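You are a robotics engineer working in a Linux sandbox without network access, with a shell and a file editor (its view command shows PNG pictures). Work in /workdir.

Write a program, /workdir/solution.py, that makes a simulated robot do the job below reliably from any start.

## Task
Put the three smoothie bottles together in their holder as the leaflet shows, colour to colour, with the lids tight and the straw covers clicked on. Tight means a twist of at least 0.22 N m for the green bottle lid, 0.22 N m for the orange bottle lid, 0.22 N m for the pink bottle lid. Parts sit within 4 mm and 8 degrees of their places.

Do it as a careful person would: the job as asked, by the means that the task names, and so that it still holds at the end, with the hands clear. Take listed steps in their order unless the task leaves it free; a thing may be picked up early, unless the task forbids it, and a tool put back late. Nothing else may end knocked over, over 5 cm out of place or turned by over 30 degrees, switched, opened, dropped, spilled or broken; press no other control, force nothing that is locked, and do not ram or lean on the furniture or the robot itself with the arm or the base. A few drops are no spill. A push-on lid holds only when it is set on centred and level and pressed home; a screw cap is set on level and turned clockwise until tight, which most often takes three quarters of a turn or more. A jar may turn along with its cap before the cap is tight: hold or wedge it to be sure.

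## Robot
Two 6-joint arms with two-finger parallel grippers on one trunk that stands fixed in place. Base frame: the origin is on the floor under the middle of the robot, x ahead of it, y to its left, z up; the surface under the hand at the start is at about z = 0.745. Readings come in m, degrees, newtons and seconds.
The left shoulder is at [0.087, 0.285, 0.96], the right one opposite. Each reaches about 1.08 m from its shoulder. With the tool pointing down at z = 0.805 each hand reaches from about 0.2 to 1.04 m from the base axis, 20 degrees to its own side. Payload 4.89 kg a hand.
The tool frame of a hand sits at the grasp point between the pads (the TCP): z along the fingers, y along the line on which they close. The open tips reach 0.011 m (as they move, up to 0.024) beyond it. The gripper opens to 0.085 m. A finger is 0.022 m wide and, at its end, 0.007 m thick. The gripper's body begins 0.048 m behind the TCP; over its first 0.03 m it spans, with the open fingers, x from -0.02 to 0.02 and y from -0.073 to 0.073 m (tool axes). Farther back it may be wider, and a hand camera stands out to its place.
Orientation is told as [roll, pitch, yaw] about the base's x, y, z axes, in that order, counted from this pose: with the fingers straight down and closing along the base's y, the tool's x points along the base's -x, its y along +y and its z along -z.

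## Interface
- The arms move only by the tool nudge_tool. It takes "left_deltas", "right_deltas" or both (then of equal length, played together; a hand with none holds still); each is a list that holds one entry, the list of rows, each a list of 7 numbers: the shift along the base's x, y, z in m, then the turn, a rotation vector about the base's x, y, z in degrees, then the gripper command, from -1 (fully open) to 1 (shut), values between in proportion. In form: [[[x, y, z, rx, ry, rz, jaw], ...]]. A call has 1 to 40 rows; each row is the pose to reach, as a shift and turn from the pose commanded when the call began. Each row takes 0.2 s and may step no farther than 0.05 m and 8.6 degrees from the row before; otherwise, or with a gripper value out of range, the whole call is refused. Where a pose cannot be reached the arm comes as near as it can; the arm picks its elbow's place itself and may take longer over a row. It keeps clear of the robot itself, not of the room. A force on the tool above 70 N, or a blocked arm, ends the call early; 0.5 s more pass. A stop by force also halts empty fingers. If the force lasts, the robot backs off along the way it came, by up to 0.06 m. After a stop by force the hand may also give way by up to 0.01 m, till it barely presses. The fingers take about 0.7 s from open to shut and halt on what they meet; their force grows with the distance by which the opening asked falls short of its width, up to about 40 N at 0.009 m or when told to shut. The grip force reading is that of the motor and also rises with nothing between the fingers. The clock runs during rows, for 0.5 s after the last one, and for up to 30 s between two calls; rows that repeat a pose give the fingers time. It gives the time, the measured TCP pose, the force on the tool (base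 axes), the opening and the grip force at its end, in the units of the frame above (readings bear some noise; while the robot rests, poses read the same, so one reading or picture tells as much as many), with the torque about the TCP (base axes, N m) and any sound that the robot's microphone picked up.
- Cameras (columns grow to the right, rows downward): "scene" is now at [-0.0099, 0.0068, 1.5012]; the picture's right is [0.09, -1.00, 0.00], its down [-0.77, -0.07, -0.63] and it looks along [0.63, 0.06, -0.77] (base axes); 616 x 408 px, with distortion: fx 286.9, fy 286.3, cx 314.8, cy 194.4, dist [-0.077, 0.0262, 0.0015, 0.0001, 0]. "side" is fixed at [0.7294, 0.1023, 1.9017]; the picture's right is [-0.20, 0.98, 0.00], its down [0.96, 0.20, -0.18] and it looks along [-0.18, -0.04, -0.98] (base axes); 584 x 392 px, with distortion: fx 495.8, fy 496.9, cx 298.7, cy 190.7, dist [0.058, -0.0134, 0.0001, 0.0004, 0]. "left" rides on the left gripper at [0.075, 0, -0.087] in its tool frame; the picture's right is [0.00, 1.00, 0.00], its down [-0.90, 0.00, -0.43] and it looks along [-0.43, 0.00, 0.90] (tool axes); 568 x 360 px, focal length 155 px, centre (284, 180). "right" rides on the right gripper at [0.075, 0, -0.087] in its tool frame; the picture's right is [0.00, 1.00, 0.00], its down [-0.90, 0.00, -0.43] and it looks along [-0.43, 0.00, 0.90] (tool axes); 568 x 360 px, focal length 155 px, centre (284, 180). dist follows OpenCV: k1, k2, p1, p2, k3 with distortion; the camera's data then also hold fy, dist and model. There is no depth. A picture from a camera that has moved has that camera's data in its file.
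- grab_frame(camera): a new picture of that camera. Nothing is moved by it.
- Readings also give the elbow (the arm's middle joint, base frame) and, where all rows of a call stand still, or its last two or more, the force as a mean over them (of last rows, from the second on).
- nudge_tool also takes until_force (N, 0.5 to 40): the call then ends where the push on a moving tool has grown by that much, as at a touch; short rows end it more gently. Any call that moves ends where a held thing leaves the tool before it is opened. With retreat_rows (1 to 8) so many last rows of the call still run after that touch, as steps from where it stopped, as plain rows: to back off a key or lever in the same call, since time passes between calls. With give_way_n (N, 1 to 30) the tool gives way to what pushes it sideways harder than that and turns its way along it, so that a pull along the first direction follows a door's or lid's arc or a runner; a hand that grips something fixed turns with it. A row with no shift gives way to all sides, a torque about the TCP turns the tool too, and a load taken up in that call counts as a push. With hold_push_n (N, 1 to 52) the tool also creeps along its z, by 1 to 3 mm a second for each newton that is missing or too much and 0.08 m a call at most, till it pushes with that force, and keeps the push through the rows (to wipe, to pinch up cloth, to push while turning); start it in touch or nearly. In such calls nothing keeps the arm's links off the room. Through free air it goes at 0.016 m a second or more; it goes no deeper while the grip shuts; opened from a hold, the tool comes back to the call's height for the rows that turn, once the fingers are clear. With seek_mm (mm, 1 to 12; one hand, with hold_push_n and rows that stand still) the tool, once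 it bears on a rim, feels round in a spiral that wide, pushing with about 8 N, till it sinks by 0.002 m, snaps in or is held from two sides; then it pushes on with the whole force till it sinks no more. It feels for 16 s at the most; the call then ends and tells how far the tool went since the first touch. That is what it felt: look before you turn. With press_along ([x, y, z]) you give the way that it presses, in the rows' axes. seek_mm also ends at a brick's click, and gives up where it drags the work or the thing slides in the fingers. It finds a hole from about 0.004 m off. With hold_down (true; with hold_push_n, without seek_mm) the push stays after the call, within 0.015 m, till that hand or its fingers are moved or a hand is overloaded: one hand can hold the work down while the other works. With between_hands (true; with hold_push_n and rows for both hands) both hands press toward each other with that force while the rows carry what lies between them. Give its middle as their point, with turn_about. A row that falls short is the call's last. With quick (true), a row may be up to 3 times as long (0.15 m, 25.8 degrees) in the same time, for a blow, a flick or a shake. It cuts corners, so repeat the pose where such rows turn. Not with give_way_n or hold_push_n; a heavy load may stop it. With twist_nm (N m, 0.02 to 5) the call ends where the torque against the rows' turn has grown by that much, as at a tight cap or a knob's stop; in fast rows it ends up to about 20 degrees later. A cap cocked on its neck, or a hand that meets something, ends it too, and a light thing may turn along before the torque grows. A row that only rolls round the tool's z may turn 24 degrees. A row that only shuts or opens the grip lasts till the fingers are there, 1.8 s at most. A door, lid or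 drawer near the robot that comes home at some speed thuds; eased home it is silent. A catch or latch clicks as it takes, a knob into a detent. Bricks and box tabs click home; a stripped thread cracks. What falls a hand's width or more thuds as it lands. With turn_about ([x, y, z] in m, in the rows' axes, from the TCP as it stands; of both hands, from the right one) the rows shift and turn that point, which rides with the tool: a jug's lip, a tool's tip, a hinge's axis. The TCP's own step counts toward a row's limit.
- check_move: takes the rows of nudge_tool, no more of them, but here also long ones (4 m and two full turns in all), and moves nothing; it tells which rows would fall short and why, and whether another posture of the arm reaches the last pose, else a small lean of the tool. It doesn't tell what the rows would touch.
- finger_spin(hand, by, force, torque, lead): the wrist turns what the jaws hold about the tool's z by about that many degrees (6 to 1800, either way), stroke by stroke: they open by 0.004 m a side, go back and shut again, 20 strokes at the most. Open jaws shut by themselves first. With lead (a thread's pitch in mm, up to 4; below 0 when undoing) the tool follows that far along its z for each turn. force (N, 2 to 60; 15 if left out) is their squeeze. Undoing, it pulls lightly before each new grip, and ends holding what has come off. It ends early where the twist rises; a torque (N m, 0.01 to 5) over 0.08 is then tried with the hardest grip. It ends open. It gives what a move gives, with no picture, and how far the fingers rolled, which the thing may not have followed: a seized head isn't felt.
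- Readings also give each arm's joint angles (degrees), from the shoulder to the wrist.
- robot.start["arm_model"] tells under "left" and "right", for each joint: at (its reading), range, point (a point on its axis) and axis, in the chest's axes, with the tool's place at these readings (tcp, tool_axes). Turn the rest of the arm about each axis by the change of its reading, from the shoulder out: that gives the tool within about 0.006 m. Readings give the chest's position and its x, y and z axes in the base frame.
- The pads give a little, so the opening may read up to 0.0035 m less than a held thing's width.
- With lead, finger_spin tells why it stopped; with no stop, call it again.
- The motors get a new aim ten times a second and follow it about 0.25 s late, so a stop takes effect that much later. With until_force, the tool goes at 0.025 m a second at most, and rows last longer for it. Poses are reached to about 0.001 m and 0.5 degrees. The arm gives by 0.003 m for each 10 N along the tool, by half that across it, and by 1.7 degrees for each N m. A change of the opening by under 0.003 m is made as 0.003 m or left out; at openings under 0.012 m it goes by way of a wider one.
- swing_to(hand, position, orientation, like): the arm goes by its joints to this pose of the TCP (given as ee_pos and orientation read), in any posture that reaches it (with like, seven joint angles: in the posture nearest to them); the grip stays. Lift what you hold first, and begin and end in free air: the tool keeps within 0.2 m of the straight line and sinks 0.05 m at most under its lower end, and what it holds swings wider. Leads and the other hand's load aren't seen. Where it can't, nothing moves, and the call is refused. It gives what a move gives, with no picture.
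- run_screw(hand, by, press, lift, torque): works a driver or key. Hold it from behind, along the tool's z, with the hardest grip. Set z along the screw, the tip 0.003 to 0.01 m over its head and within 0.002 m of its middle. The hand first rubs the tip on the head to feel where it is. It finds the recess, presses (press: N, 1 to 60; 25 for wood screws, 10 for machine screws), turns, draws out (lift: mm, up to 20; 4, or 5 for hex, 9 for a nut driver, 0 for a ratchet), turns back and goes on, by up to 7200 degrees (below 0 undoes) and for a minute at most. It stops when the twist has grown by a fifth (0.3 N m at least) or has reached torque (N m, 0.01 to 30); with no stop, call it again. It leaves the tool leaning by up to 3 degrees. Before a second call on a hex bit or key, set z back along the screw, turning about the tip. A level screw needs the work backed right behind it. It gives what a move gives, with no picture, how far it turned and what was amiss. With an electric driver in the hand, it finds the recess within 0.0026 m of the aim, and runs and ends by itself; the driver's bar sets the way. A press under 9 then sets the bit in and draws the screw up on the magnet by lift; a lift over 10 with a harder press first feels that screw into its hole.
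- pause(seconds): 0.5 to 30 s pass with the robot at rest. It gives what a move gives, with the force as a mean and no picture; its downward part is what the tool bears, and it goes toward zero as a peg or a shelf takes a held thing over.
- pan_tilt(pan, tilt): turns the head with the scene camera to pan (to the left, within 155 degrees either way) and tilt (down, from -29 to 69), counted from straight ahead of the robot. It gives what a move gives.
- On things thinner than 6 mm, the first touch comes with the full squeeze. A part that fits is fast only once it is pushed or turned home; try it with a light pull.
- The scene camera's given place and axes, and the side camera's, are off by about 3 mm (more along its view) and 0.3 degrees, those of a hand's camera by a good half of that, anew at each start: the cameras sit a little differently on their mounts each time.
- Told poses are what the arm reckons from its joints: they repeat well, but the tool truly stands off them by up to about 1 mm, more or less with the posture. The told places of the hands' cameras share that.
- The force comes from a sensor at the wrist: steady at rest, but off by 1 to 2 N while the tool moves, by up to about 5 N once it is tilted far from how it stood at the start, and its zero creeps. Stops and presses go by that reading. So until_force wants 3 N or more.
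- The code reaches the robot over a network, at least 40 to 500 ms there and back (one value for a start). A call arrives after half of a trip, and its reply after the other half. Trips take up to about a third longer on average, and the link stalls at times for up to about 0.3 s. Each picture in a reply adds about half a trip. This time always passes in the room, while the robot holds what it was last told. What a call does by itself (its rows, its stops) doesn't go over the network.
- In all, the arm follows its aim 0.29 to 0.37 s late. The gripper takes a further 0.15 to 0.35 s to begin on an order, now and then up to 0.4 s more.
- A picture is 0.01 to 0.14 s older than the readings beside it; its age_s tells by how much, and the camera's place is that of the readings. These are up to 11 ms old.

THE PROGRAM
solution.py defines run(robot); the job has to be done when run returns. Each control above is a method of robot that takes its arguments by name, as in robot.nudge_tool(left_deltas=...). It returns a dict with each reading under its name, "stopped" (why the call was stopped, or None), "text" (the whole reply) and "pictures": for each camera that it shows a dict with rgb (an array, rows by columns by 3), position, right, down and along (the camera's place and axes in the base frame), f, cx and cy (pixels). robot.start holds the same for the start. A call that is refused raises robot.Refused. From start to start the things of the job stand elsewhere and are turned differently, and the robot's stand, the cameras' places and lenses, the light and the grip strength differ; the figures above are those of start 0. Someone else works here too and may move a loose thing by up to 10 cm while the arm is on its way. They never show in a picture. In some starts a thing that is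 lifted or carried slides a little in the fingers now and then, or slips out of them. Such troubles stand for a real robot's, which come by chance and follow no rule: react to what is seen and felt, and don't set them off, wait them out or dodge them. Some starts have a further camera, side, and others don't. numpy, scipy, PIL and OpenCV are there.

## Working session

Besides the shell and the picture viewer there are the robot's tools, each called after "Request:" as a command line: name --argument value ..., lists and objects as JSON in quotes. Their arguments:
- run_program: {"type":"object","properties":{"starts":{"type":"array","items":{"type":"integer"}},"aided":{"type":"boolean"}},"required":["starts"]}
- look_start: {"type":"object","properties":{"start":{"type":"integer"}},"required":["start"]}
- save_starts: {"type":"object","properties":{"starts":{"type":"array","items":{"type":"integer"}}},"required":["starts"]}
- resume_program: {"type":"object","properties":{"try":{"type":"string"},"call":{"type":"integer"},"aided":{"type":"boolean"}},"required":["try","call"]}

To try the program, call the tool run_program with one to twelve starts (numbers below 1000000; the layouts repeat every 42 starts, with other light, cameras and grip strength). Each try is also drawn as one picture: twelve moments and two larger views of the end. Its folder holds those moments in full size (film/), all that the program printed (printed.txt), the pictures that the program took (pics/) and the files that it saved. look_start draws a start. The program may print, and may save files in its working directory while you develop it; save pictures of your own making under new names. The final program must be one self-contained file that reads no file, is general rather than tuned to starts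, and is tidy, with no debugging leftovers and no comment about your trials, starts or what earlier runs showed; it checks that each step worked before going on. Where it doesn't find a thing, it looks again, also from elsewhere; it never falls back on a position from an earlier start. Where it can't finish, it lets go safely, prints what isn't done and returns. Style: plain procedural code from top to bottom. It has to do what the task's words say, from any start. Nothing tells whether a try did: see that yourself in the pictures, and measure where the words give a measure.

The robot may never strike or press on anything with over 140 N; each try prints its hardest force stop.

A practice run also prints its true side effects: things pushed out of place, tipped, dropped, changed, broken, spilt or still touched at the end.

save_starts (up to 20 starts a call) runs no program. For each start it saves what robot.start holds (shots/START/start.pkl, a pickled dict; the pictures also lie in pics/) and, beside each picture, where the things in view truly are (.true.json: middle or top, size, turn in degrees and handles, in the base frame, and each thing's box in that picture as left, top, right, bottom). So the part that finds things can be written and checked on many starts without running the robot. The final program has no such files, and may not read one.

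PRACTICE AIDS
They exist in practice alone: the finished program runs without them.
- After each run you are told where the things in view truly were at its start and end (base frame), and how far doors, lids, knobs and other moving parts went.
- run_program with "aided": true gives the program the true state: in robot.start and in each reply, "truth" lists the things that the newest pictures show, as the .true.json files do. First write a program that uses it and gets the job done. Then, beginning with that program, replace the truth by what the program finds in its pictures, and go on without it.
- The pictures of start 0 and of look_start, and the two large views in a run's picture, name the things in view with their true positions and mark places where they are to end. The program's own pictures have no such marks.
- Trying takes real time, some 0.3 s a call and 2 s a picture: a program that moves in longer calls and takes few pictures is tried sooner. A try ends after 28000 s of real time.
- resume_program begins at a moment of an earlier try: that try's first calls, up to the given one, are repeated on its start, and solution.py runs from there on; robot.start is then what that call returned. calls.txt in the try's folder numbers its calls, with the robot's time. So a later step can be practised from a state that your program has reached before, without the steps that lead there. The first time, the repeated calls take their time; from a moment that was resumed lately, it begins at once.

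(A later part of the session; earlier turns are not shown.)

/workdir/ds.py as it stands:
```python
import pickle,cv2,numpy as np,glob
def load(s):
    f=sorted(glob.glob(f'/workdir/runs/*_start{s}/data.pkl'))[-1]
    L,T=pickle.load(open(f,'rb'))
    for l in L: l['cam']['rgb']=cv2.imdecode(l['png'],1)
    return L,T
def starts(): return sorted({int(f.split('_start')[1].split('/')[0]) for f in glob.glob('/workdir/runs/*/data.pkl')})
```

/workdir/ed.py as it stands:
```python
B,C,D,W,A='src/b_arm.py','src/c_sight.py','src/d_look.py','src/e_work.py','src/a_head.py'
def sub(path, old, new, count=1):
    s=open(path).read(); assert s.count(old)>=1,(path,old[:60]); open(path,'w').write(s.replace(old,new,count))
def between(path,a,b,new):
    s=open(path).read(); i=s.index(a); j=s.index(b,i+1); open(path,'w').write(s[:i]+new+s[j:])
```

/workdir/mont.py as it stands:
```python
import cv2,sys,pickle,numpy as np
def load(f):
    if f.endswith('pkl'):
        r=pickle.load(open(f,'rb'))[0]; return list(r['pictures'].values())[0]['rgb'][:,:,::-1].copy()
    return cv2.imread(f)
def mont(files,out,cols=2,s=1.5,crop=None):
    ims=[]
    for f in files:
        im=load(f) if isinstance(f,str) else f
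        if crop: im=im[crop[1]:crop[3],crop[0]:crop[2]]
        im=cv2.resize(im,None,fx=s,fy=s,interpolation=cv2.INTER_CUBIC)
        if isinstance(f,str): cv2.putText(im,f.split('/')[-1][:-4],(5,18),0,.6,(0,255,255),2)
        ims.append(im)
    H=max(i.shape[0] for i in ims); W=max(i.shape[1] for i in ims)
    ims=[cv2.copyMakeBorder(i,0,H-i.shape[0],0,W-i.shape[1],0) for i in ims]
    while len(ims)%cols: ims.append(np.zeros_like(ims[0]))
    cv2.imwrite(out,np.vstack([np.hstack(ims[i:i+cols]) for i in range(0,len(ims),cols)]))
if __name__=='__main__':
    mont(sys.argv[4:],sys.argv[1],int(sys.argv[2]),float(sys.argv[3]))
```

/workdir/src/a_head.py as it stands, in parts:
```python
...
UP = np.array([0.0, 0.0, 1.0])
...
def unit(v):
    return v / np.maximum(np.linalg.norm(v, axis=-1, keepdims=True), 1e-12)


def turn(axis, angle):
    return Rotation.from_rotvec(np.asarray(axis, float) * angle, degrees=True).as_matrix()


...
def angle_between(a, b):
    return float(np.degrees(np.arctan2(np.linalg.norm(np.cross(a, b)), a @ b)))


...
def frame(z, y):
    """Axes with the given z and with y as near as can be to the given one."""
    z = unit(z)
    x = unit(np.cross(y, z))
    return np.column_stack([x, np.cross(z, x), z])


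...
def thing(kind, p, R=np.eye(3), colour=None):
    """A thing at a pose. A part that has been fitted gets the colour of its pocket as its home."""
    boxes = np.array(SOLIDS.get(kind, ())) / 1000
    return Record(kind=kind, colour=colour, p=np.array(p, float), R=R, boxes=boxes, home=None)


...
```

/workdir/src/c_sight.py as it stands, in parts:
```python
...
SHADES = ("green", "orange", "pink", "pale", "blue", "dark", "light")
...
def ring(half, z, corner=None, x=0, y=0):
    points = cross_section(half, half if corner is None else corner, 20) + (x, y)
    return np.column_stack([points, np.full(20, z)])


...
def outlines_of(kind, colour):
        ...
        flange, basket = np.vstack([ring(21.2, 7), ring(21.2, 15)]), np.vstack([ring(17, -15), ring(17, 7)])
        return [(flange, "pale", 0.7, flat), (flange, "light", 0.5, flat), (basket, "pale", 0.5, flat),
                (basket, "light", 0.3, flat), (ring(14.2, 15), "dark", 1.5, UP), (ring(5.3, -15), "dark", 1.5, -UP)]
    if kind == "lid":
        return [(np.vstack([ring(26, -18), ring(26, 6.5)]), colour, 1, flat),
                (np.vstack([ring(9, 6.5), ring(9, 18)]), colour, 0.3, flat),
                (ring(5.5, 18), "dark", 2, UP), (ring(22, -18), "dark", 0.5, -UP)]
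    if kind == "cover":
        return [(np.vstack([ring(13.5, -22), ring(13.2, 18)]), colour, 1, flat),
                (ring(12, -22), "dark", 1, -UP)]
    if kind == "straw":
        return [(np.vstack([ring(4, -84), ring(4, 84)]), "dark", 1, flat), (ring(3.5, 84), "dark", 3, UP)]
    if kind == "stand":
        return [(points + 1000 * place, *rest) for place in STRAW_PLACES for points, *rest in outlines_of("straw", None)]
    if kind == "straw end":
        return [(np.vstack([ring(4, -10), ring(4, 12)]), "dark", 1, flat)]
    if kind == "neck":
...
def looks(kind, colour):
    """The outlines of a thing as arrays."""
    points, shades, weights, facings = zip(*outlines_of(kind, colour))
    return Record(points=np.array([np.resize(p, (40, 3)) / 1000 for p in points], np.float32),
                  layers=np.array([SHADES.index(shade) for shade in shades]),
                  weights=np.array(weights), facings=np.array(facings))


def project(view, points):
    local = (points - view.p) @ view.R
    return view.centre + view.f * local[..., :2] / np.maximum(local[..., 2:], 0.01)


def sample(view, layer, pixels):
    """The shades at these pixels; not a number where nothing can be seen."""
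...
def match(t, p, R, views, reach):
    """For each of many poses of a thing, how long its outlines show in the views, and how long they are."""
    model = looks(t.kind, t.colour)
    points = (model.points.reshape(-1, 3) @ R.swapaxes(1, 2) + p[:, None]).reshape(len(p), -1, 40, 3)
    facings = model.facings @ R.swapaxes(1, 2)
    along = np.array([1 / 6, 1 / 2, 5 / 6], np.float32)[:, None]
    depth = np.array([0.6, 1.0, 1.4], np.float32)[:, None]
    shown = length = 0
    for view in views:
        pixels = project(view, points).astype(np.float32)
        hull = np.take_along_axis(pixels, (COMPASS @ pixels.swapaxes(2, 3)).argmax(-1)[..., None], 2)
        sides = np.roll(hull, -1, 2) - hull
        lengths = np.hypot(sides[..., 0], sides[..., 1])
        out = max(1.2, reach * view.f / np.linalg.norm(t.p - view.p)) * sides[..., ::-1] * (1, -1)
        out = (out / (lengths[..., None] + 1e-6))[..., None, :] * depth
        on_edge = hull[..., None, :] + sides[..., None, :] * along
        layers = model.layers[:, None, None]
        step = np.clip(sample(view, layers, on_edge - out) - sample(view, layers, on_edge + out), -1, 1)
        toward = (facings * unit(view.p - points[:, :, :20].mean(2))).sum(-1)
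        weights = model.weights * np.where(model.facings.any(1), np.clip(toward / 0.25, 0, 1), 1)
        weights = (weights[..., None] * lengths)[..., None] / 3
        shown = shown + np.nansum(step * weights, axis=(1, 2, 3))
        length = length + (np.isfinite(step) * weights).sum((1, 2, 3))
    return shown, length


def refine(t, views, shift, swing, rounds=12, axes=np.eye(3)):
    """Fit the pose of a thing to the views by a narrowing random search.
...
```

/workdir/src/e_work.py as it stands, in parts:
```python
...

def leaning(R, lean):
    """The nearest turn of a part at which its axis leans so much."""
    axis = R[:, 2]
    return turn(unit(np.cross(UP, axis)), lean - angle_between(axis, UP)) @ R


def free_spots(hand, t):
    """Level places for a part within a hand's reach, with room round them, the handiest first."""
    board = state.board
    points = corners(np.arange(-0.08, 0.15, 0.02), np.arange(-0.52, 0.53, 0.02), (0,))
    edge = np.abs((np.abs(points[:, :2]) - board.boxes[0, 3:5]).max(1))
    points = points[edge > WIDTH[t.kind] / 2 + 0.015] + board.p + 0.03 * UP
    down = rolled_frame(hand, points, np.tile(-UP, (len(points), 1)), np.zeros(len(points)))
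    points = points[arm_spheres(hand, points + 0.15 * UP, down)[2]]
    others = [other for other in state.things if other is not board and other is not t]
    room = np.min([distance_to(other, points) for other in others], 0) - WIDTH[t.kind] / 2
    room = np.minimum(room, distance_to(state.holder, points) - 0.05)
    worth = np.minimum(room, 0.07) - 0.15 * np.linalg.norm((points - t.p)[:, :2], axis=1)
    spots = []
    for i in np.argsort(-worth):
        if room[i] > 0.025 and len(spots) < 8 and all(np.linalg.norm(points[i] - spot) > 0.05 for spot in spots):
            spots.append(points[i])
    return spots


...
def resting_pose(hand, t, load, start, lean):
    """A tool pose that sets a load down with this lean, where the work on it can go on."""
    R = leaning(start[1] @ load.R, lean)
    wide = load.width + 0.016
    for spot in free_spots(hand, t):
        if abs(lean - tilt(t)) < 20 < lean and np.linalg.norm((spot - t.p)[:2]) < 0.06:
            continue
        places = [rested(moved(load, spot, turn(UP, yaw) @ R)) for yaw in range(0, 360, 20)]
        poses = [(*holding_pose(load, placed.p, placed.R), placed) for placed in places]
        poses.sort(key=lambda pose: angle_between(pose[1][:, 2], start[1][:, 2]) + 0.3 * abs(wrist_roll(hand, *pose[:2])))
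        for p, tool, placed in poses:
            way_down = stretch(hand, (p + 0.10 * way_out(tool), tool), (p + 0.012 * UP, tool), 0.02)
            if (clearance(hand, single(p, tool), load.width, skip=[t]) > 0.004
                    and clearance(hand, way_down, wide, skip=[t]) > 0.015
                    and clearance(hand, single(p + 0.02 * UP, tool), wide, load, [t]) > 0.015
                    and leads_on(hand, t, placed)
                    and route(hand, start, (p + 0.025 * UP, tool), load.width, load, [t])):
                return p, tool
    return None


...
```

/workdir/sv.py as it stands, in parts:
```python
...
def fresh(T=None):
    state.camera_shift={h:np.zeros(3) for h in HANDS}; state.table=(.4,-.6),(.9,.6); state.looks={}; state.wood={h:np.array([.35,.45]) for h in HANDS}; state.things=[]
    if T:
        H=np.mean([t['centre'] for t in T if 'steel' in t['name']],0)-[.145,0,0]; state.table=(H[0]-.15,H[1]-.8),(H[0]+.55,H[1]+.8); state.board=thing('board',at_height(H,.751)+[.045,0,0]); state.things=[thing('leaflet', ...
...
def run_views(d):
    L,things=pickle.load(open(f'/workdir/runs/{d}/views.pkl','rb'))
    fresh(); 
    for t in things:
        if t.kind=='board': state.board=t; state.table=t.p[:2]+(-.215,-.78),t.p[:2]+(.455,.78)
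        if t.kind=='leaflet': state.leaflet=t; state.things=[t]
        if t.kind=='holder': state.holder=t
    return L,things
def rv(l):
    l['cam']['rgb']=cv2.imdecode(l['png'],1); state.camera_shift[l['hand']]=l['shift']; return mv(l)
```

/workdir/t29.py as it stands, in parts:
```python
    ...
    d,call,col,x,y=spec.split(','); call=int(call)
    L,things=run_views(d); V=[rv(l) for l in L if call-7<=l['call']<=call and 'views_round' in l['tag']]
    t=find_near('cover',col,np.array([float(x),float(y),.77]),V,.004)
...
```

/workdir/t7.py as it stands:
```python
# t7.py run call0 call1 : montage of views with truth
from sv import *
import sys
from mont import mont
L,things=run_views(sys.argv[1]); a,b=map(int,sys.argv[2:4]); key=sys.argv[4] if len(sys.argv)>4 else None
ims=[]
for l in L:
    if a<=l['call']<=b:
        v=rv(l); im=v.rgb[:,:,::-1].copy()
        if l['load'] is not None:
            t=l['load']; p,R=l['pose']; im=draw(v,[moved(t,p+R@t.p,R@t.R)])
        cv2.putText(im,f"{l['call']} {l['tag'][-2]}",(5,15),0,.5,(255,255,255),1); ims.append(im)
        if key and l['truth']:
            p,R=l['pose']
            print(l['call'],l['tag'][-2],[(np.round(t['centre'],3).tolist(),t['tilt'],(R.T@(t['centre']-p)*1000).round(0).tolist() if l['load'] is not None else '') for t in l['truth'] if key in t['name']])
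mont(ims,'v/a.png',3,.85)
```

View /workdir/v/a.png

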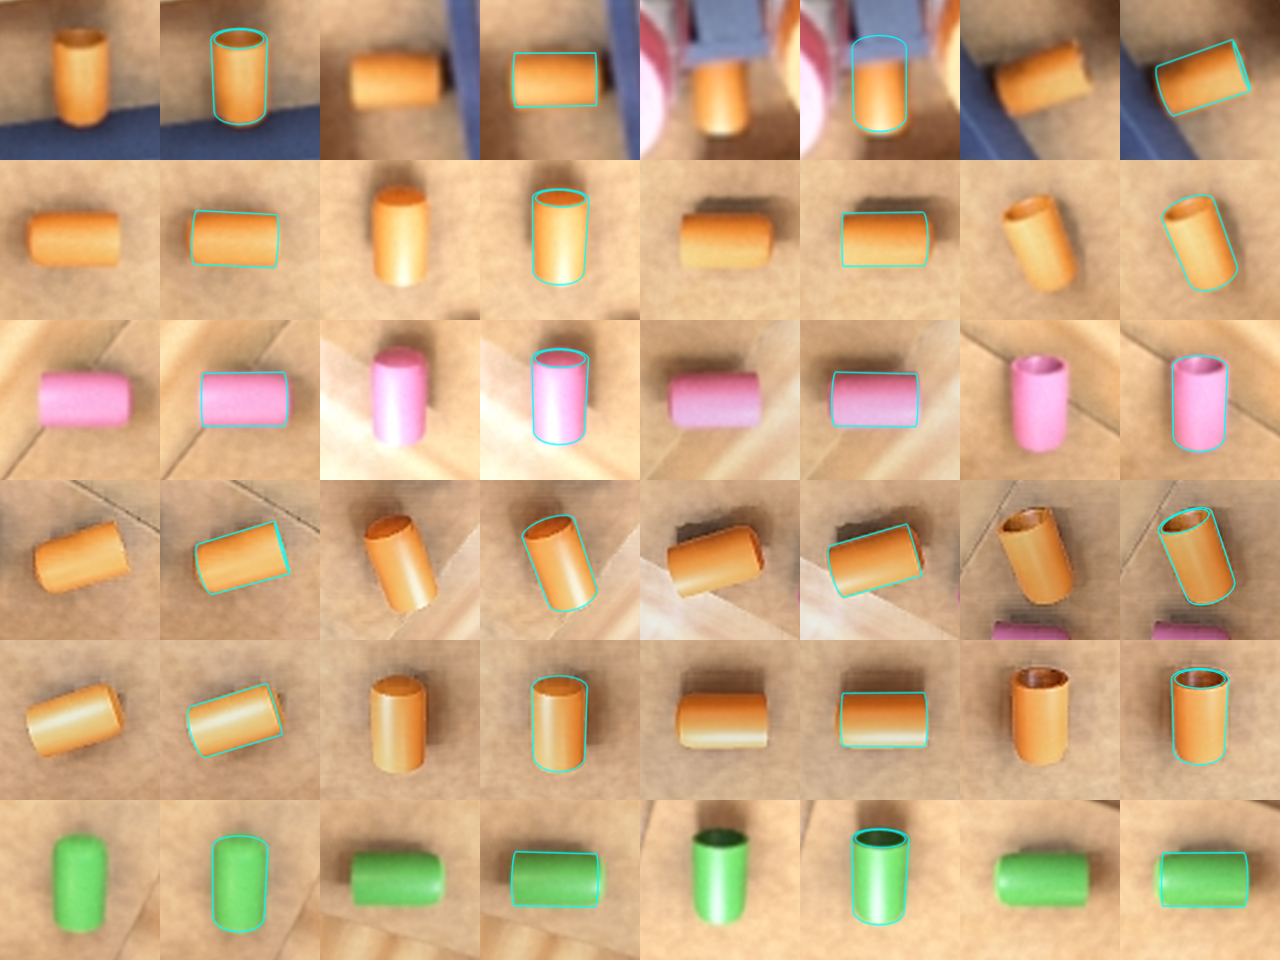

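```bash
cd /workdir; cat > t30.py <<'E'
# dataset of lying covers with true direction (from the outcome of standing them up)
from sv import *
import glob,re
DS=[]
for d in sorted(glob.glob('runs/01[257]_start*')):
    d=d[5:]
    try: L,things=run_views(d)
    except Exception as e: continue
    lines=open(f'runs/{d}/log.txt').read().splitlines(); ev=[]
    for l in lines:
        m=re.match(r' *(\d+) +\S+ studied cover (\w+) \w+ (\d) \[(.*?)\] (\d+) (\S+)',l)
        if m: ev.append(('S',int(m[1]),m[2],int(m[3]),np.array(m[4].split(),float),int(m[5])))
        elif 'SETBACK' in l or 'LOST' in l: ev.append(('X',))
    for a,b in zip(ev,ev[1:]):
        if a[0]==b[0]=='S' and a[2]==b[2] and 75<a[5]<105 and (b[5]<8 or b[5]>170):
            held=next(l for l in L if l['call']>a[1] and l['load'] is not None)
            axis=(held['pose'][1]@held['load'].R)[:,2]*(1 if b[5]<8 else -1)
            V=[rv(l) for l in L if 'views_round' in l['tag'] and l['call']<=a[1]][-a[3]:] if 0 else [rv(l) for l in [l for l in L if 'views_round' in l['tag'] and l['call']<=a[1]][-a[3]:]]
            T=[t['centre'] for l in L if l['call']==a[1] for t in l['truth'] if t['name']==a[2]+' straw cover']
            DS.append(dict(d=d,call=a[1],colour=a[2],p=a[4],axis=axis,V=V,ok=b[5]<8,T=T[0] if T else None,lying=True))
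    n=0
    for a in ev:
        if a[0]=='S' and (a[5]<8 and n<1 or a[5]>170 and n<4):
            n+=1
            V=[rv(l) for l in [l for l in L if 'views_round' in l['tag'] and l['call']<=a[1]][-a[3]:]]
            T=[t['centre'] for l in L if l['call']==a[1] for t in l['truth'] if t['name']==a[2]+' straw cover']
            DS.append(dict(d=d,call=a[1],colour=a[2],p=a[4],axis=UP*(1 if a[5]<8 else -1),V=V,ok=True,T=T[0] if T else None,lying=False))
for e in DS:
    for v in e['V']: v.shades=v.shades.astype(np.float16)
pickle.dump(DS,open('v/covers.pkl','wb')); print(len(DS),sum(e['lying'] for e in DS),sum(not e['ok'] for e in DS))
# mean silhouette in the cover's own plane, from side views
acc=[]
for e in DS:
    if e['lying'] and e['T'] is not None:
        for v in e['V']:
            ray=unit(np.array(e['T'])-v.p); a=e['axis']
            if abs(ray@a)<.12:
                s=unit(np.cross(a,ray)); g=np.stack(np.meshgrid(np.arange(-30,30,.25),np.arange(-20,20,.25)),-1)/1000
                v.shades=v.shades.astype(np.float32)
                acc.append(sample(v,SHADES.index(e['colour']),project(v,e['p']+g[...,:1]*a+g[...,1:]*s)))
im=np.nanmean(acc,0); print(len(acc)); im=cv2.resize((im*255).astype(np.uint8),None,fx=4,fy=4); im=cv2.cvtColor(im,cv2.COLOR_GRAY2BGR)
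cs,_=cv2.findContours((im[...,0]>im.max()/2).astype(np.uint8),1,1); cv2.drawContours(im,cs,-1,(0,0,255))
for x in range(-30,30,2): cv2.line(im,((x+30)*16,0),((x+30)*16,640 if x%10==0 else 10),(0,200,0))
for y in range(-20,20,2): cv2.line(im,(0,(y+20)*16),(960 if y%10==0 else 10,(y+20)*16),(0,200,0))
cv2.imwrite('v/a.png',im)
E
time python t30.py; free -g | head -2
```

```text
128 86 5
155
               total        used        free      shared  buff/cache   available
Mem:               3           0           3           0           0           3
real	0m25.916s
user	0m21.510s
sys	0m3.893s
```

View /workdir/v/a.png

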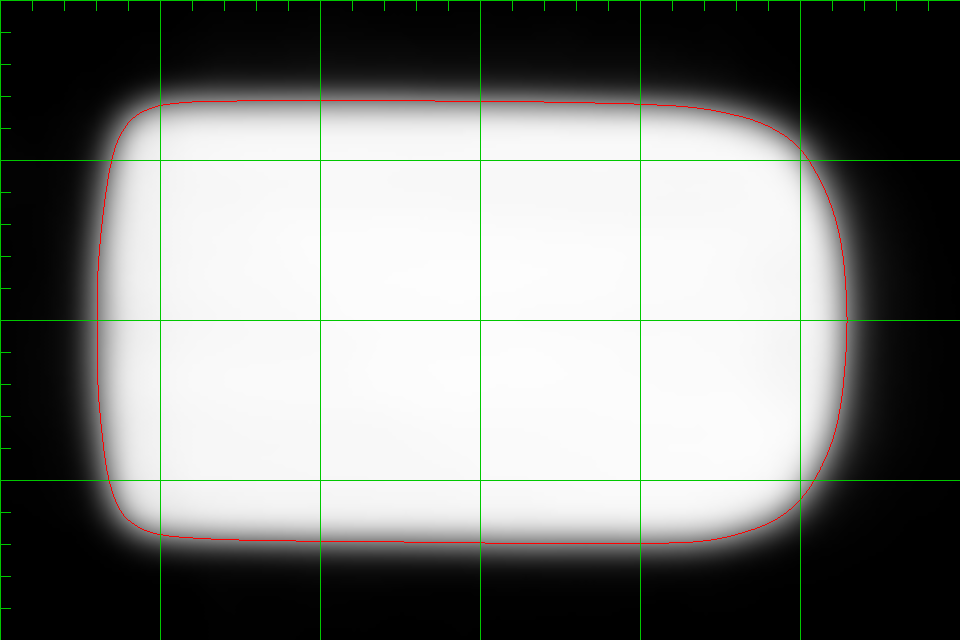

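```bash
cd /workdir; python - <<'E'
exec(open('/workdir/ed.py').read())
sub(C,'''    return Record(points=np.array([np.resize(p, (40, 3)) / 1000 for p in points], np.float32),''','''    count = max(20, *map(len, points))
    return Record(points=np.array([np.resize(p, (count, 3)) / 1000 for p in points], np.float32),''')
sub(C,'.reshape(len(p), -1, 40, 3)','.reshape(len(p), *model.points.shape)')
E
cat > t31.py <<'E'
from sv import *
import sys
DS=pickle.load(open('v/covers.pkl','rb')); fresh()
base=outlines_of; flat=np.zeros(3)
def variant(z1,r2,z2,rh,wh,rc,wc):
    def f(kind,colour):
        o=[(np.vstack([ring(13.5,-22),ring(13.5,z1),ring(r2,z2)]),colour,1,flat),(ring(rh,-22),'dark',wh,-UP)]
        return o+([(ring(rc,z2),'dark',wc,UP)] if wc else [])
    return f
for spec in sys.argv[1:]:
    outlines_of=variant(*eval(spec)); looks.cache_clear(); M=[];E=[];Sh=[];St=[];Z=[]
    for e in DS:
        V=[Record(**{**vars(v),'shades':v.shades.astype(np.float32)}) for v in e['V']]
        R=frame(e['axis'],np.array([.1,.2,1.]) if e['lying'] else np.array([0,1.,0])); fs=[refine(thing('cover',e['p'],R*s,e['colour']),V,.003,7) for s in ((1,1,1),(1,-1,-1))]
        m=(fs[0].merit-fs[1].merit)/fs[0].merit
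        (M if e['lying'] else St).append(m); Sh.append(fs[0].share)
        if e['T'] is not None:
            if e['lying']: E.append((fs[0].p-e['T'])@e['axis']*1000)
            elif e['axis'][2]>0: Z.append((fs[0].p-e['T'])[2]*1000)
    print(spec,'lying',np.sort(M)[:6].round(2),np.median(M).round(2),'standing',np.sort(St)[:4].round(2),'along %.1f+-%.1f z %.1f+-%.1f'%(np.mean(E),np.std(E),np.mean(Z),np.std(Z)),'share',np.percentile(Sh,[0,5,50]).round(2),flush=True)
E
(python t31.py 17,13.2,18,12,1,0,0 15,10.5,22,12,1,0,0 15,10.5,22,11,1,0,0 15,10.5,22,11,1,10.5,.5 > v/p1.txt & python t31.py 13,10,22,12,1,0,0 17,9,22,12,1,0,0 15,10.5,22,10,1,0,0 15,10.5,22,11,.5,0,0 > v/p2.txt; wait); cat v/p1.txt v/p2.txt
```

```text
17,13.2,18,12,1,0,0 lying [-0.01 -0.    0.    0.    0.01  0.01] 0.07 standing [0.09 0.15 0.17 0.2 ] along 0.1+-0.8 z 0.5+-0.9 share [0.35 0.63 0.81]
15,10.5,22,12,1,0,0 lying [-0.01 -0.    0.    0.    0.01  0.01] 0.07 standing [0.09 0.15 0.17 0.2 ] along 0.1+-0.8 z 0.5+-0.9 share [0.35 0.63 0.81]
15,10.5,22,11,1,0,0 lying [-0.01 -0.    0.    0.    0.01  0.01] 0.07 standing [0.09 0.15 0.17 0.2 ] along 0.1+-0.8 z 0.5+-0.9 share [0.35 0.63 0.81]
15,10.5,22,11,1,10.5,.5 lying [-0.01 -0.    0.    0.    0.01  0.01] 0.07 standing [0.09 0.15 0.17 0.2 ] along 0.1+-0.8 z 0.5+-0.9 share [0.35 0.63 0.81]
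13,10,22,12,1,0,0 lying [-0.01 -0.    0.    0.    0.01  0.01] 0.07 standing [0.09 0.15 0.17 0.2 ] along 0.1+-0.8 z 0.5+-0.9 share [0.35 0.63 0.81]
17,9,22,12,1,0,0 lying [-0.01 -0.    0.    0.    0.01  0.01] 0.07 standing [0.09 0.15 0.17 0.2 ] along 0.1+-0.8 z 0.5+-0.9 share [0.35 0.63 0.81]
15,10.5,22,10,1,0,0 lying [-0.01 -0.    0.    0.    0.01  0.01] 0.07 standing [0.09 0.15 0.17 0.2 ] along 0.1+-0.8 z 0.5+-0.9 share [0.35 0.63 0.81]
15,10.5,22,11,.5,0,0 lying [-0.01 -0.    0.    0.    0.01  0.01] 0.07 standing [0.09 0.15 0.17 0.2 ] along 0.1+-0.8 z 0.5+-0.9 share [0.35 0.63 0.81]
```

```bash
cd /workdir; sed -i 's/^import sys$/import sys,sv/; s/    outlines_of=variant/    sv.outlines_of=variant/' t31.py; (python t31.py 15,10.5,22,12,1,0,0 15,10.5,22,11,1,0,0 15,10.5,22,11,1,10.5,.5 15,10.5,22,11,1,10.5,1 > v/p1.txt & python t31.py 13,10,22,12,1,0,0 17,9,22,12,1,0,0 15,10.5,22,10,1,0,0 15,10.5,22,11,.5,0,0 > v/p2.txt; wait); cat v/p1.txt v/p2.txt
```

```text
15,10.5,22,12,1,0,0 lying [-0.04  0.06  0.06  0.06  0.06  0.06] 0.11 standing [0.1  0.16 0.19 0.21] along -0.5+-0.8 z 1.0+-0.9 share [0.36 0.69 0.87]
15,10.5,22,11,1,0,0 lying [-0.03  0.06  0.06  0.07  0.07  0.07] 0.11 standing [-0.07  0.22  0.24  0.24] along -0.5+-0.8 z 1.0+-0.9 share [0.33 0.69 0.87]
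15,10.5,22,11,1,10.5,.5 lying [-0.14 -0.    0.04  0.05  0.05  0.05] 0.08 standing [-0.11  0.19  0.21  0.21] along -0.5+-0.8 z 1.0+-0.9 share [0.33 0.66 0.8 ]
15,10.5,22,11,1,10.5,1 lying [-0.19  0.01  0.01  0.02  0.02  0.03] 0.05 standing [-0.17  0.04  0.04  0.06] along -0.5+-0.8 z 1.1+-0.9 share [0.33 0.56 0.78]
13,10,22,12,1,0,0 lying [-0.05 -0.03  0.04  0.08  0.08  0.09] 0.13 standing [0.08 0.18 0.2  0.23] along -0.3+-0.8 z 1.7+-0.9 share [0.35 0.67 0.86]
17,9,22,12,1,0,0 lying [-0.01  0.03  0.07  0.07  0.07  0.08] 0.12 standing [0.11 0.15 0.18 0.2 ] along -0.3+-0.8 z 0.9+-0.9 share [0.35 0.69 0.87]
15,10.5,22,10,1,0,0 lying [-0.02  0.05  0.05  0.06  0.06  0.07] 0.1 standing [-0.34  0.2   0.2   0.22] along -0.5+-0.8 z 1.0+-0.9 share [0.3  0.7  0.87]
15,10.5,22,11,.5,0,0 lying [-0.02  0.02  0.05  0.05  0.05  0.05] 0.08 standing [-0.11  0.12  0.12  0.12] along -0.5+-0.8 z 1.0+-0.9 share [0.37 0.7  0.88]
```

```bash
cd /workdir; python - <<'E'
exec(open('/workdir/ed.py').read())
sub(C,'np.vstack([ring(13.5, -22), ring(13.2, 18)])','np.vstack([ring(13.5, -22), ring(13.5, 17), ring(9, 22)])')
between(W,'def leaning(','def free_spots(','''def leaning(load, tool, lean):
    """The nearest turn of a held part at which its axis leans so much."""
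    R = tool @ load.R
    now = angle_between(R[:, 2], UP)
    side = R[:, 2] if now < 165 else -tool[:, 2]
    return turn(unit(np.cross(UP, side)), lean - now) @ R


''')
sub(W,'R = leaning(start[1] @ load.R, lean)','R = leaning(load, start[1], lean)')
E
grep -B7 -A3 -E "set down (1[0-9]|2[0-9])" runs/01[57]*/log.txt | cut -c6-190; python t7.py 017_start68 44 60 "green smoothie"
```

```text
015_start1/log.txt- 802 1750.5 before grasp cover [ 0.4 -0.2  0. ] 0.71 lean 0 0.043
015_start1/log.txt- 805 1757.2 gripped cover 0.0267 25.7 [0.8, 0.0, 0.8]
015_start1/log.txt- 809 1767.5 set down 0.2
015_start1/log.txt- 812 1772.6 > advance cover orange
015_start1/log.txt- 820 1788.8 studied cover orange left 4 [0.7247 0.4015 0.7791] 179 0.72 dz -1.2
015_start1/log.txt- 822 1793.2 before grasp cover [ 0.7 -0.6  0. ] 0.92 lean 20 0.043
015_start1/log.txt- 825 1799.8 gripped cover 0.0261 25.8 [1.3, 0.6, 1.1]
015_start1/log.txt: 829 1808.5 set down 26.1
015_start1/log.txt- 832 1813.7 > advance cover orange
015_start1/log.txt- 840 1831.6 studied cover orange left 4 [0.6185 0.3981 0.7708] 91 0.67 dz 0.2
015_start1/log.txt- 842 1837.1 before grasp cover [3.2 1.5 0. ] 0.64 lean 38 0.043

017_start47/log.txt- 152  281.0 lowered strainer (0, 0) True 2.8 [0.3, -0.3, 1.9]
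017_start47/log.txt- 156  284.8 at seat flange 1 [ 0.6 -0.1  0. ] 0.0 0.67
017_start47/log.txt- 156  284.8 > advance strainer pink
017_start47/log.txt- 164  298.7 studied strainer None left 4 [0.6488 0.3803 0.7646] 79 0.49 dz 0.2
017_start47/log.txt- 166  302.1 before grasp strainer [ 0.4 -1.2  0. ] 0.51 lean 30 0.058
017_start47/log.txt- 169  308.8 gripped strainer 0.042 24.4 [-0.9, 0.4, 2.9]
017_start47/log.txt- 173  315.2   text ['stopped in row 2 (left hand): the held thing left the tool; the commanded pose is now the measured one']
017_start47/log.txt: 173  316.1 set down 16.5
017_start47/log.txt- 176  320.3 > advance strainer pink
017_start47/log.txt- 184  334.3 studied strainer None left 4 [0.6587 0.3759 0.7702] 174 0.23 dz 0.0
017_start47/log.txt- 184  334.3 SETBACK advance strainer pink the strainer is not where it was | None

017_start53/log.txt-1016 1903.0 before grasp cover [ 0.5 -0.1  0. ] 0.72 lean 20 0.043
017_start53/log.txt-1019 1909.2 gripped cover 0.0264 39.8 [-1.6, 0.1, -0.5]
017_start53/log.txt-1023 1918.5 set down 0.3
017_start53/log.txt-1026 1922.9 > advance cover orange
017_start53/log.txt-1034 1938.9 studied cover orange right 4 [ 0.6433 -0.4862  0.7672] 179 0.71 dz 0.3
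017_start53/log.txt-1036 1943.3 before grasp cover [0.3 0.4 0. ] 0.82 lean 21 0.043
017_start53/log.txt-1039 1948.9 gripped cover 0.026 39.8 [0.4, 0.9, 0.1]
017_start53/log.txt:1043 1955.1 set down 25.9
017_start53/log.txt-1046 1959.6 > advance cover pink
017_start53/log.txt-1054 1974.8 studied cover pink right 4 [ 0.4838 -0.4462  0.7672] 179 0.68 dz -0.1
017_start53/log.txt-1056 1978.9 before grasp cover [-0.5  0.1  0. ] 0.71 lean 0 0.043

017_start68/log.txt-  30   84.6 > advance bottle green
017_start68/log.txt-  38  105.1 studied bottle green left 4 [0.6323 0.0981 0.819 ] 0 0.41 dz 1.9
017_start68/log.txt-  40  108.7 before grasp bottle [ 0.8 -0.8  0. ] 0.53 lean 0 0.07
017_start68/log.txt-  43  115.5 gripped bottle 0.0542 33.2 [-0.4, 0.6, -0.3]
017_start68/log.txt-  47  119.7 in hand bottle 8.3 3.2 0.29
017_start68/log.txt-  47  119.7 SETBACK advance bottle green the bottle has slid in the fingers | None
017_start68/log.txt-  47  119.7 > advance bottle green
017_start68/log.txt:  49  126.0 set down 24.5
017_start68/log.txt-  60  145.9 studied bottle green left 4 [0.5757 0.2892 0.819 ] 0 0.44 dz 1.0
017_start68/log.txt-  62  149.3 before grasp bottle [-0.7 -0.5  0. ] 0.49 lean 0 0.07
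017_start68/log.txt-  65  156.4 gripped bottle 0.0539 33.5 [-0.2, 0.0, -0.3]
44 take [([0.632, 0.098, 0.819], 0, [0.0, -1.0, 21.0])]
47 aim [([0.511, -0.021, 0.884], 0, [-0.0, 0.0, 46.0])]
54 views_round [([0.575, 0.29, 0.819], 0, '')]
56 views_round [([0.575, 0.29, 0.819], 0, '')]
58 views_round [([0.575, 0.29, 0.819], 0, '')]
60 views_round [([0.575, 0.29, 0.819], 0, '')]
```

```bash
cd /workdir; L=$(grep -n "SETBACK" runs/017_start63/log.txt | head -1 | cut -d: -f1); sed -n "$((L-12)),$((L+9))p" runs/017_start63/log.txt | cut -c1-150; grep -B2 SETBACK runs/017_start51/log.txt runs/017_start58/log.txt | cut -c6-150; python t7.py 017_start51 659 663 "pink straw cover"; python t7.py 017_start58 579 583 "pink straw cover"; python t7.py 017_start63 415 438
```

```text
 413  879.9 studied straw None right 4 [ 0.6572 -0.0309  0.841 ] 0 0.66 dz 0.8
 415  882.1 before grasp straw [-0.6 -0.1  0. ] 0.61 lean 0 0.024
 418  888.9 gripped straw 0.0075 27.0 [0.1, -0.6, 0.2]
 422  894.7 holder [ 1.7 -1.9  0. ] -1.9 0.42
 422  894.7 aim straw [ 0.513  -0.0318  0.8925] 0.43 [ 0. -2.  0.] 0.5
 426  902.0 holder [0.1 0.1 0. ] -1.9 0.42
 428  904.8 holder [ 0.  -0.1  0. ] -1.5 0.37
 428  904.8 aim straw [ 0.5135 -0.0332  0.8925] 0.43 [-1.3 -1.5  0. ] 0.4
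 432  909.5 holder [-0.2  0.1  0. ] -1.7 0.4
 434  912.3 holder [-0.1 -0.1  0. ] -1.8 0.37
 434  912.3 aim straw [ 0.5134 -0.033   0.8925] 0.41 [-1.2 -1.3  0. ] -0.1
 438  917.3 holder [0.2 0.1 0. ] -1.8 0.4
 438  917.3 SETBACK advance straw orange the seat for the straw is not to be seen | None
 438  917.3 > advance straw orange
 440  930.1 set down -0.1
 451  948.9 studied straw None right 4 [ 0.6574 -0.0307  0.841 ] 0 0.66 dz 1.1
 453  951.1 before grasp straw [-0.2 -0.   0. ] 0.58 lean 0 0.024
 456  958.0 gripped straw 0.0075 27.5 [0.5, -0.4, 0.2]
 460  964.3 holder [-0.1  0.5  0. ] -1.7 0.46
 460  964.3 aim straw [ 0.5138 -0.0319  0.8925] 0.66 [-0.9 -0.1  0. ] 0.1
 466  981.3 lowered straw (0, 0) True 2.4 [0.1, -0.8, 1.2]
 470  986.7 at seat straw end 1 [ 2.6 -0.4  0. ] 0.0 0.64
017_start51/log.txt- 659 1274.5 gripped cover 0.0265 35.8 [-0.4, -0.6, 0.0]
017_start51/log.txt- 663 1280.7 in hand cover 2.0 12.5 0.88
017_start51/log.txt: 663 1280.7 SETBACK advance cover pink the cover has slid in the fingers | None

017_start58/log.txt- 579 1007.7 gripped cover 0.0268 36.7 [0.3, 0.0, -0.3]
017_start58/log.txt- 583 1013.4 in hand cover 1.4 12.7 0.65
017_start58/log.txt: 583 1013.4 SETBACK advance cover pink the cover has slid in the fingers | None
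660 take [([0.622, -0.243, 0.779], 0, [-0.0, -0.0, 20.0])]
663 aim [([0.391, -0.04, 0.957], 0, [-0.0, 1.0, 20.0])]
580 take [([0.626, -0.2, 0.779], 0, [1.0, 0.0, 20.0])]
583 aim [([0.388, -0.037, 0.958], 0, [1.0, -0.0, 20.0])]
```

View /workdir/v/a.png

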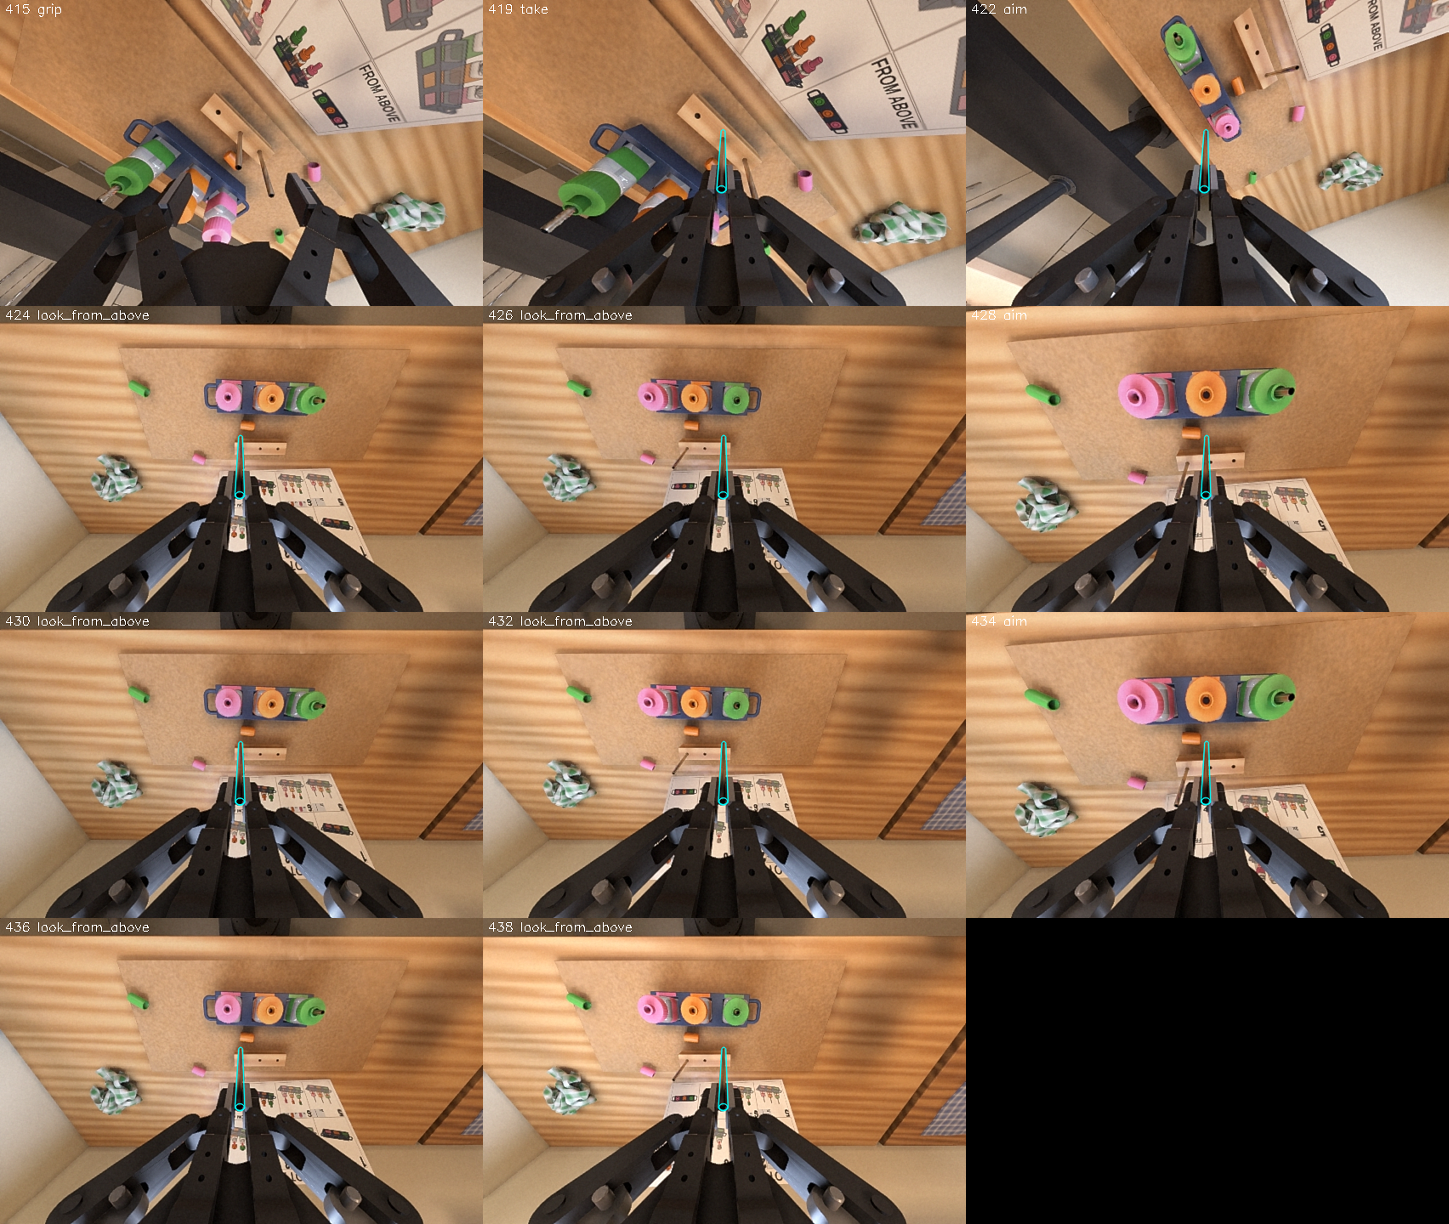

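```bash
cd /workdir; cat > t32.py <<'E'
import pickle,numpy as np,sys,types
for d in sys.argv[1:]:
    L,_=pickle.load(open(f'runs/{d}/views.pkl','rb')); out=[]; first={}
    for l in L:
        if l['tag'][-2]=='aim':
            T={t['name']:t for t in l['truth']}
            h=T.get('bottle holder'); g=T.get('green smoothie bottle'); p=T.get('pink smoothie bottle')
            s=l['load'].kind[:4]
            for n,t in (('H',h),('g',g),('p',p)):
                if t and (n=='H' or l['load'].kind!='bottle'):
                    first.setdefault(n,np.array(t['centre'])); s+=' %s%s'%(n,((np.array(t['centre'])-first[n])[:2]*1000).round().astype(int).tolist())
            out.append(s.replace(', ',','))
    print(d,' | '.join(out))
E
python t32.py 017_start63 017_start58 017_start64; cat t16.py
```

```text
017_start63 bott H[0,0] | bott H[0,0] | bott H[0,0] | stra H[0,0] g[0,0] p[0,0] | stra H[0,0] g[0,0] p[0,0] | stra H[0,0] g[0,0] p[0,0] | lid H[0,0] g[0,0] p[0,0] | lid H[1,1] g[1,1] p[0,1] | lid H[1,1] g[4,1] p[-1,2] | stra H[3,0] g[5,0] p[0,0] | stra H[3,0] g[5,0] p[0,0] | stra H[3,0] g[5,0] p[0,0] | stra H[3,0] g[5,0] p[0,0] | stra H[3,0] g[5,0] p[0,0] | stra H[3,0] g[5,0] p[0,0] | cove H[3,0] g[5,0] p[1,0] | cove H[3,0] g[5,0] p[1,0] | cove H[3,0] g[6,0] p[1,0]
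017_start58 bott H[0,0] | bott H[0,0] | bott H[0,0] | stra H[0,0] g[0,0] p[0,0] | stra H[0,0] g[0,0] p[0,0] | stra H[0,0] g[0,0] p[0,0] | lid H[0,0] g[0,0] p[0,0] | lid H[0,2] g[0,3] p[-2,2] | lid H[1,2] g[2,3] p[-1,2] | stra H[2,2] g[4,3] p[-2,2] | stra H[2,2] g[4,3] p[-2,2] | stra H[2,2] g[4,3] p[-2,2] | cove H[2,2] g[4,3] p[-2,2] | cove H[2,2] g[4,3] p[-1,2] | cove H[2,2] g[4,3] p[-1,2] | cove H[2,2] g[4,3] p[-1,2]
017_start64 bott H[0,0] | bott H[0,0] | bott H[0,0] | stra H[0,0] g[0,0] p[0,0] | stra H[0,0] g[0,0] p[0,0] | stra H[0,0] g[0,0] p[0,0] | lid H[0,0] g[0,0] p[0,0] | lid H[1,0] g[1,-1] p[-1,1] | lid H[2,0] g[4,-1] p[-1,1] | stra H[3,1] g[5,0] p[-1,1] | stra H[3,1] g[5,0] p[-1,1] | stra H[3,1] g[5,0] p[-1,1] | cove H[3,1] g[5,0] p[-1,1] | cove H[3,1] g[5,0] p[-1,1] | cove H[3,1] g[5,0] p[-1,1]
# in-hand truth vs estimate for all held views in runs
from sv import *
import sys,re
for run in sys.argv[2:]:
    L,things=pickle.load(open(f'runs/{run}/views.pkl','rb'))
    log=open(f'runs/{run}/log.txt').read().split('\n')
    notes={int(l.split()[0]):l for l in log if ' in hand ' in l}
    for l in L:
        if l['load'] is not None and l['truth'] and l['load'].kind in sys.argv[1]:
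            p,R=l['pose']; t=l['load']; c=p+R@t.p
            T=[x for x in l['truth'] if kind_of(x['name'])==t.kind]
            if not T: continue
            x=min(T,key=lambda x:np.linalg.norm(x['centre']-c))
            d=R.T@(x['centre']-c)*1000
            print(run[4:],l['call'],t.kind,l['tag'][-2],'true-est',d.round(1),'tilt',x['tilt'],round(angle_between(R@t.R[:,2],UP),1),notes.get(l['call'],'')[12:])
```

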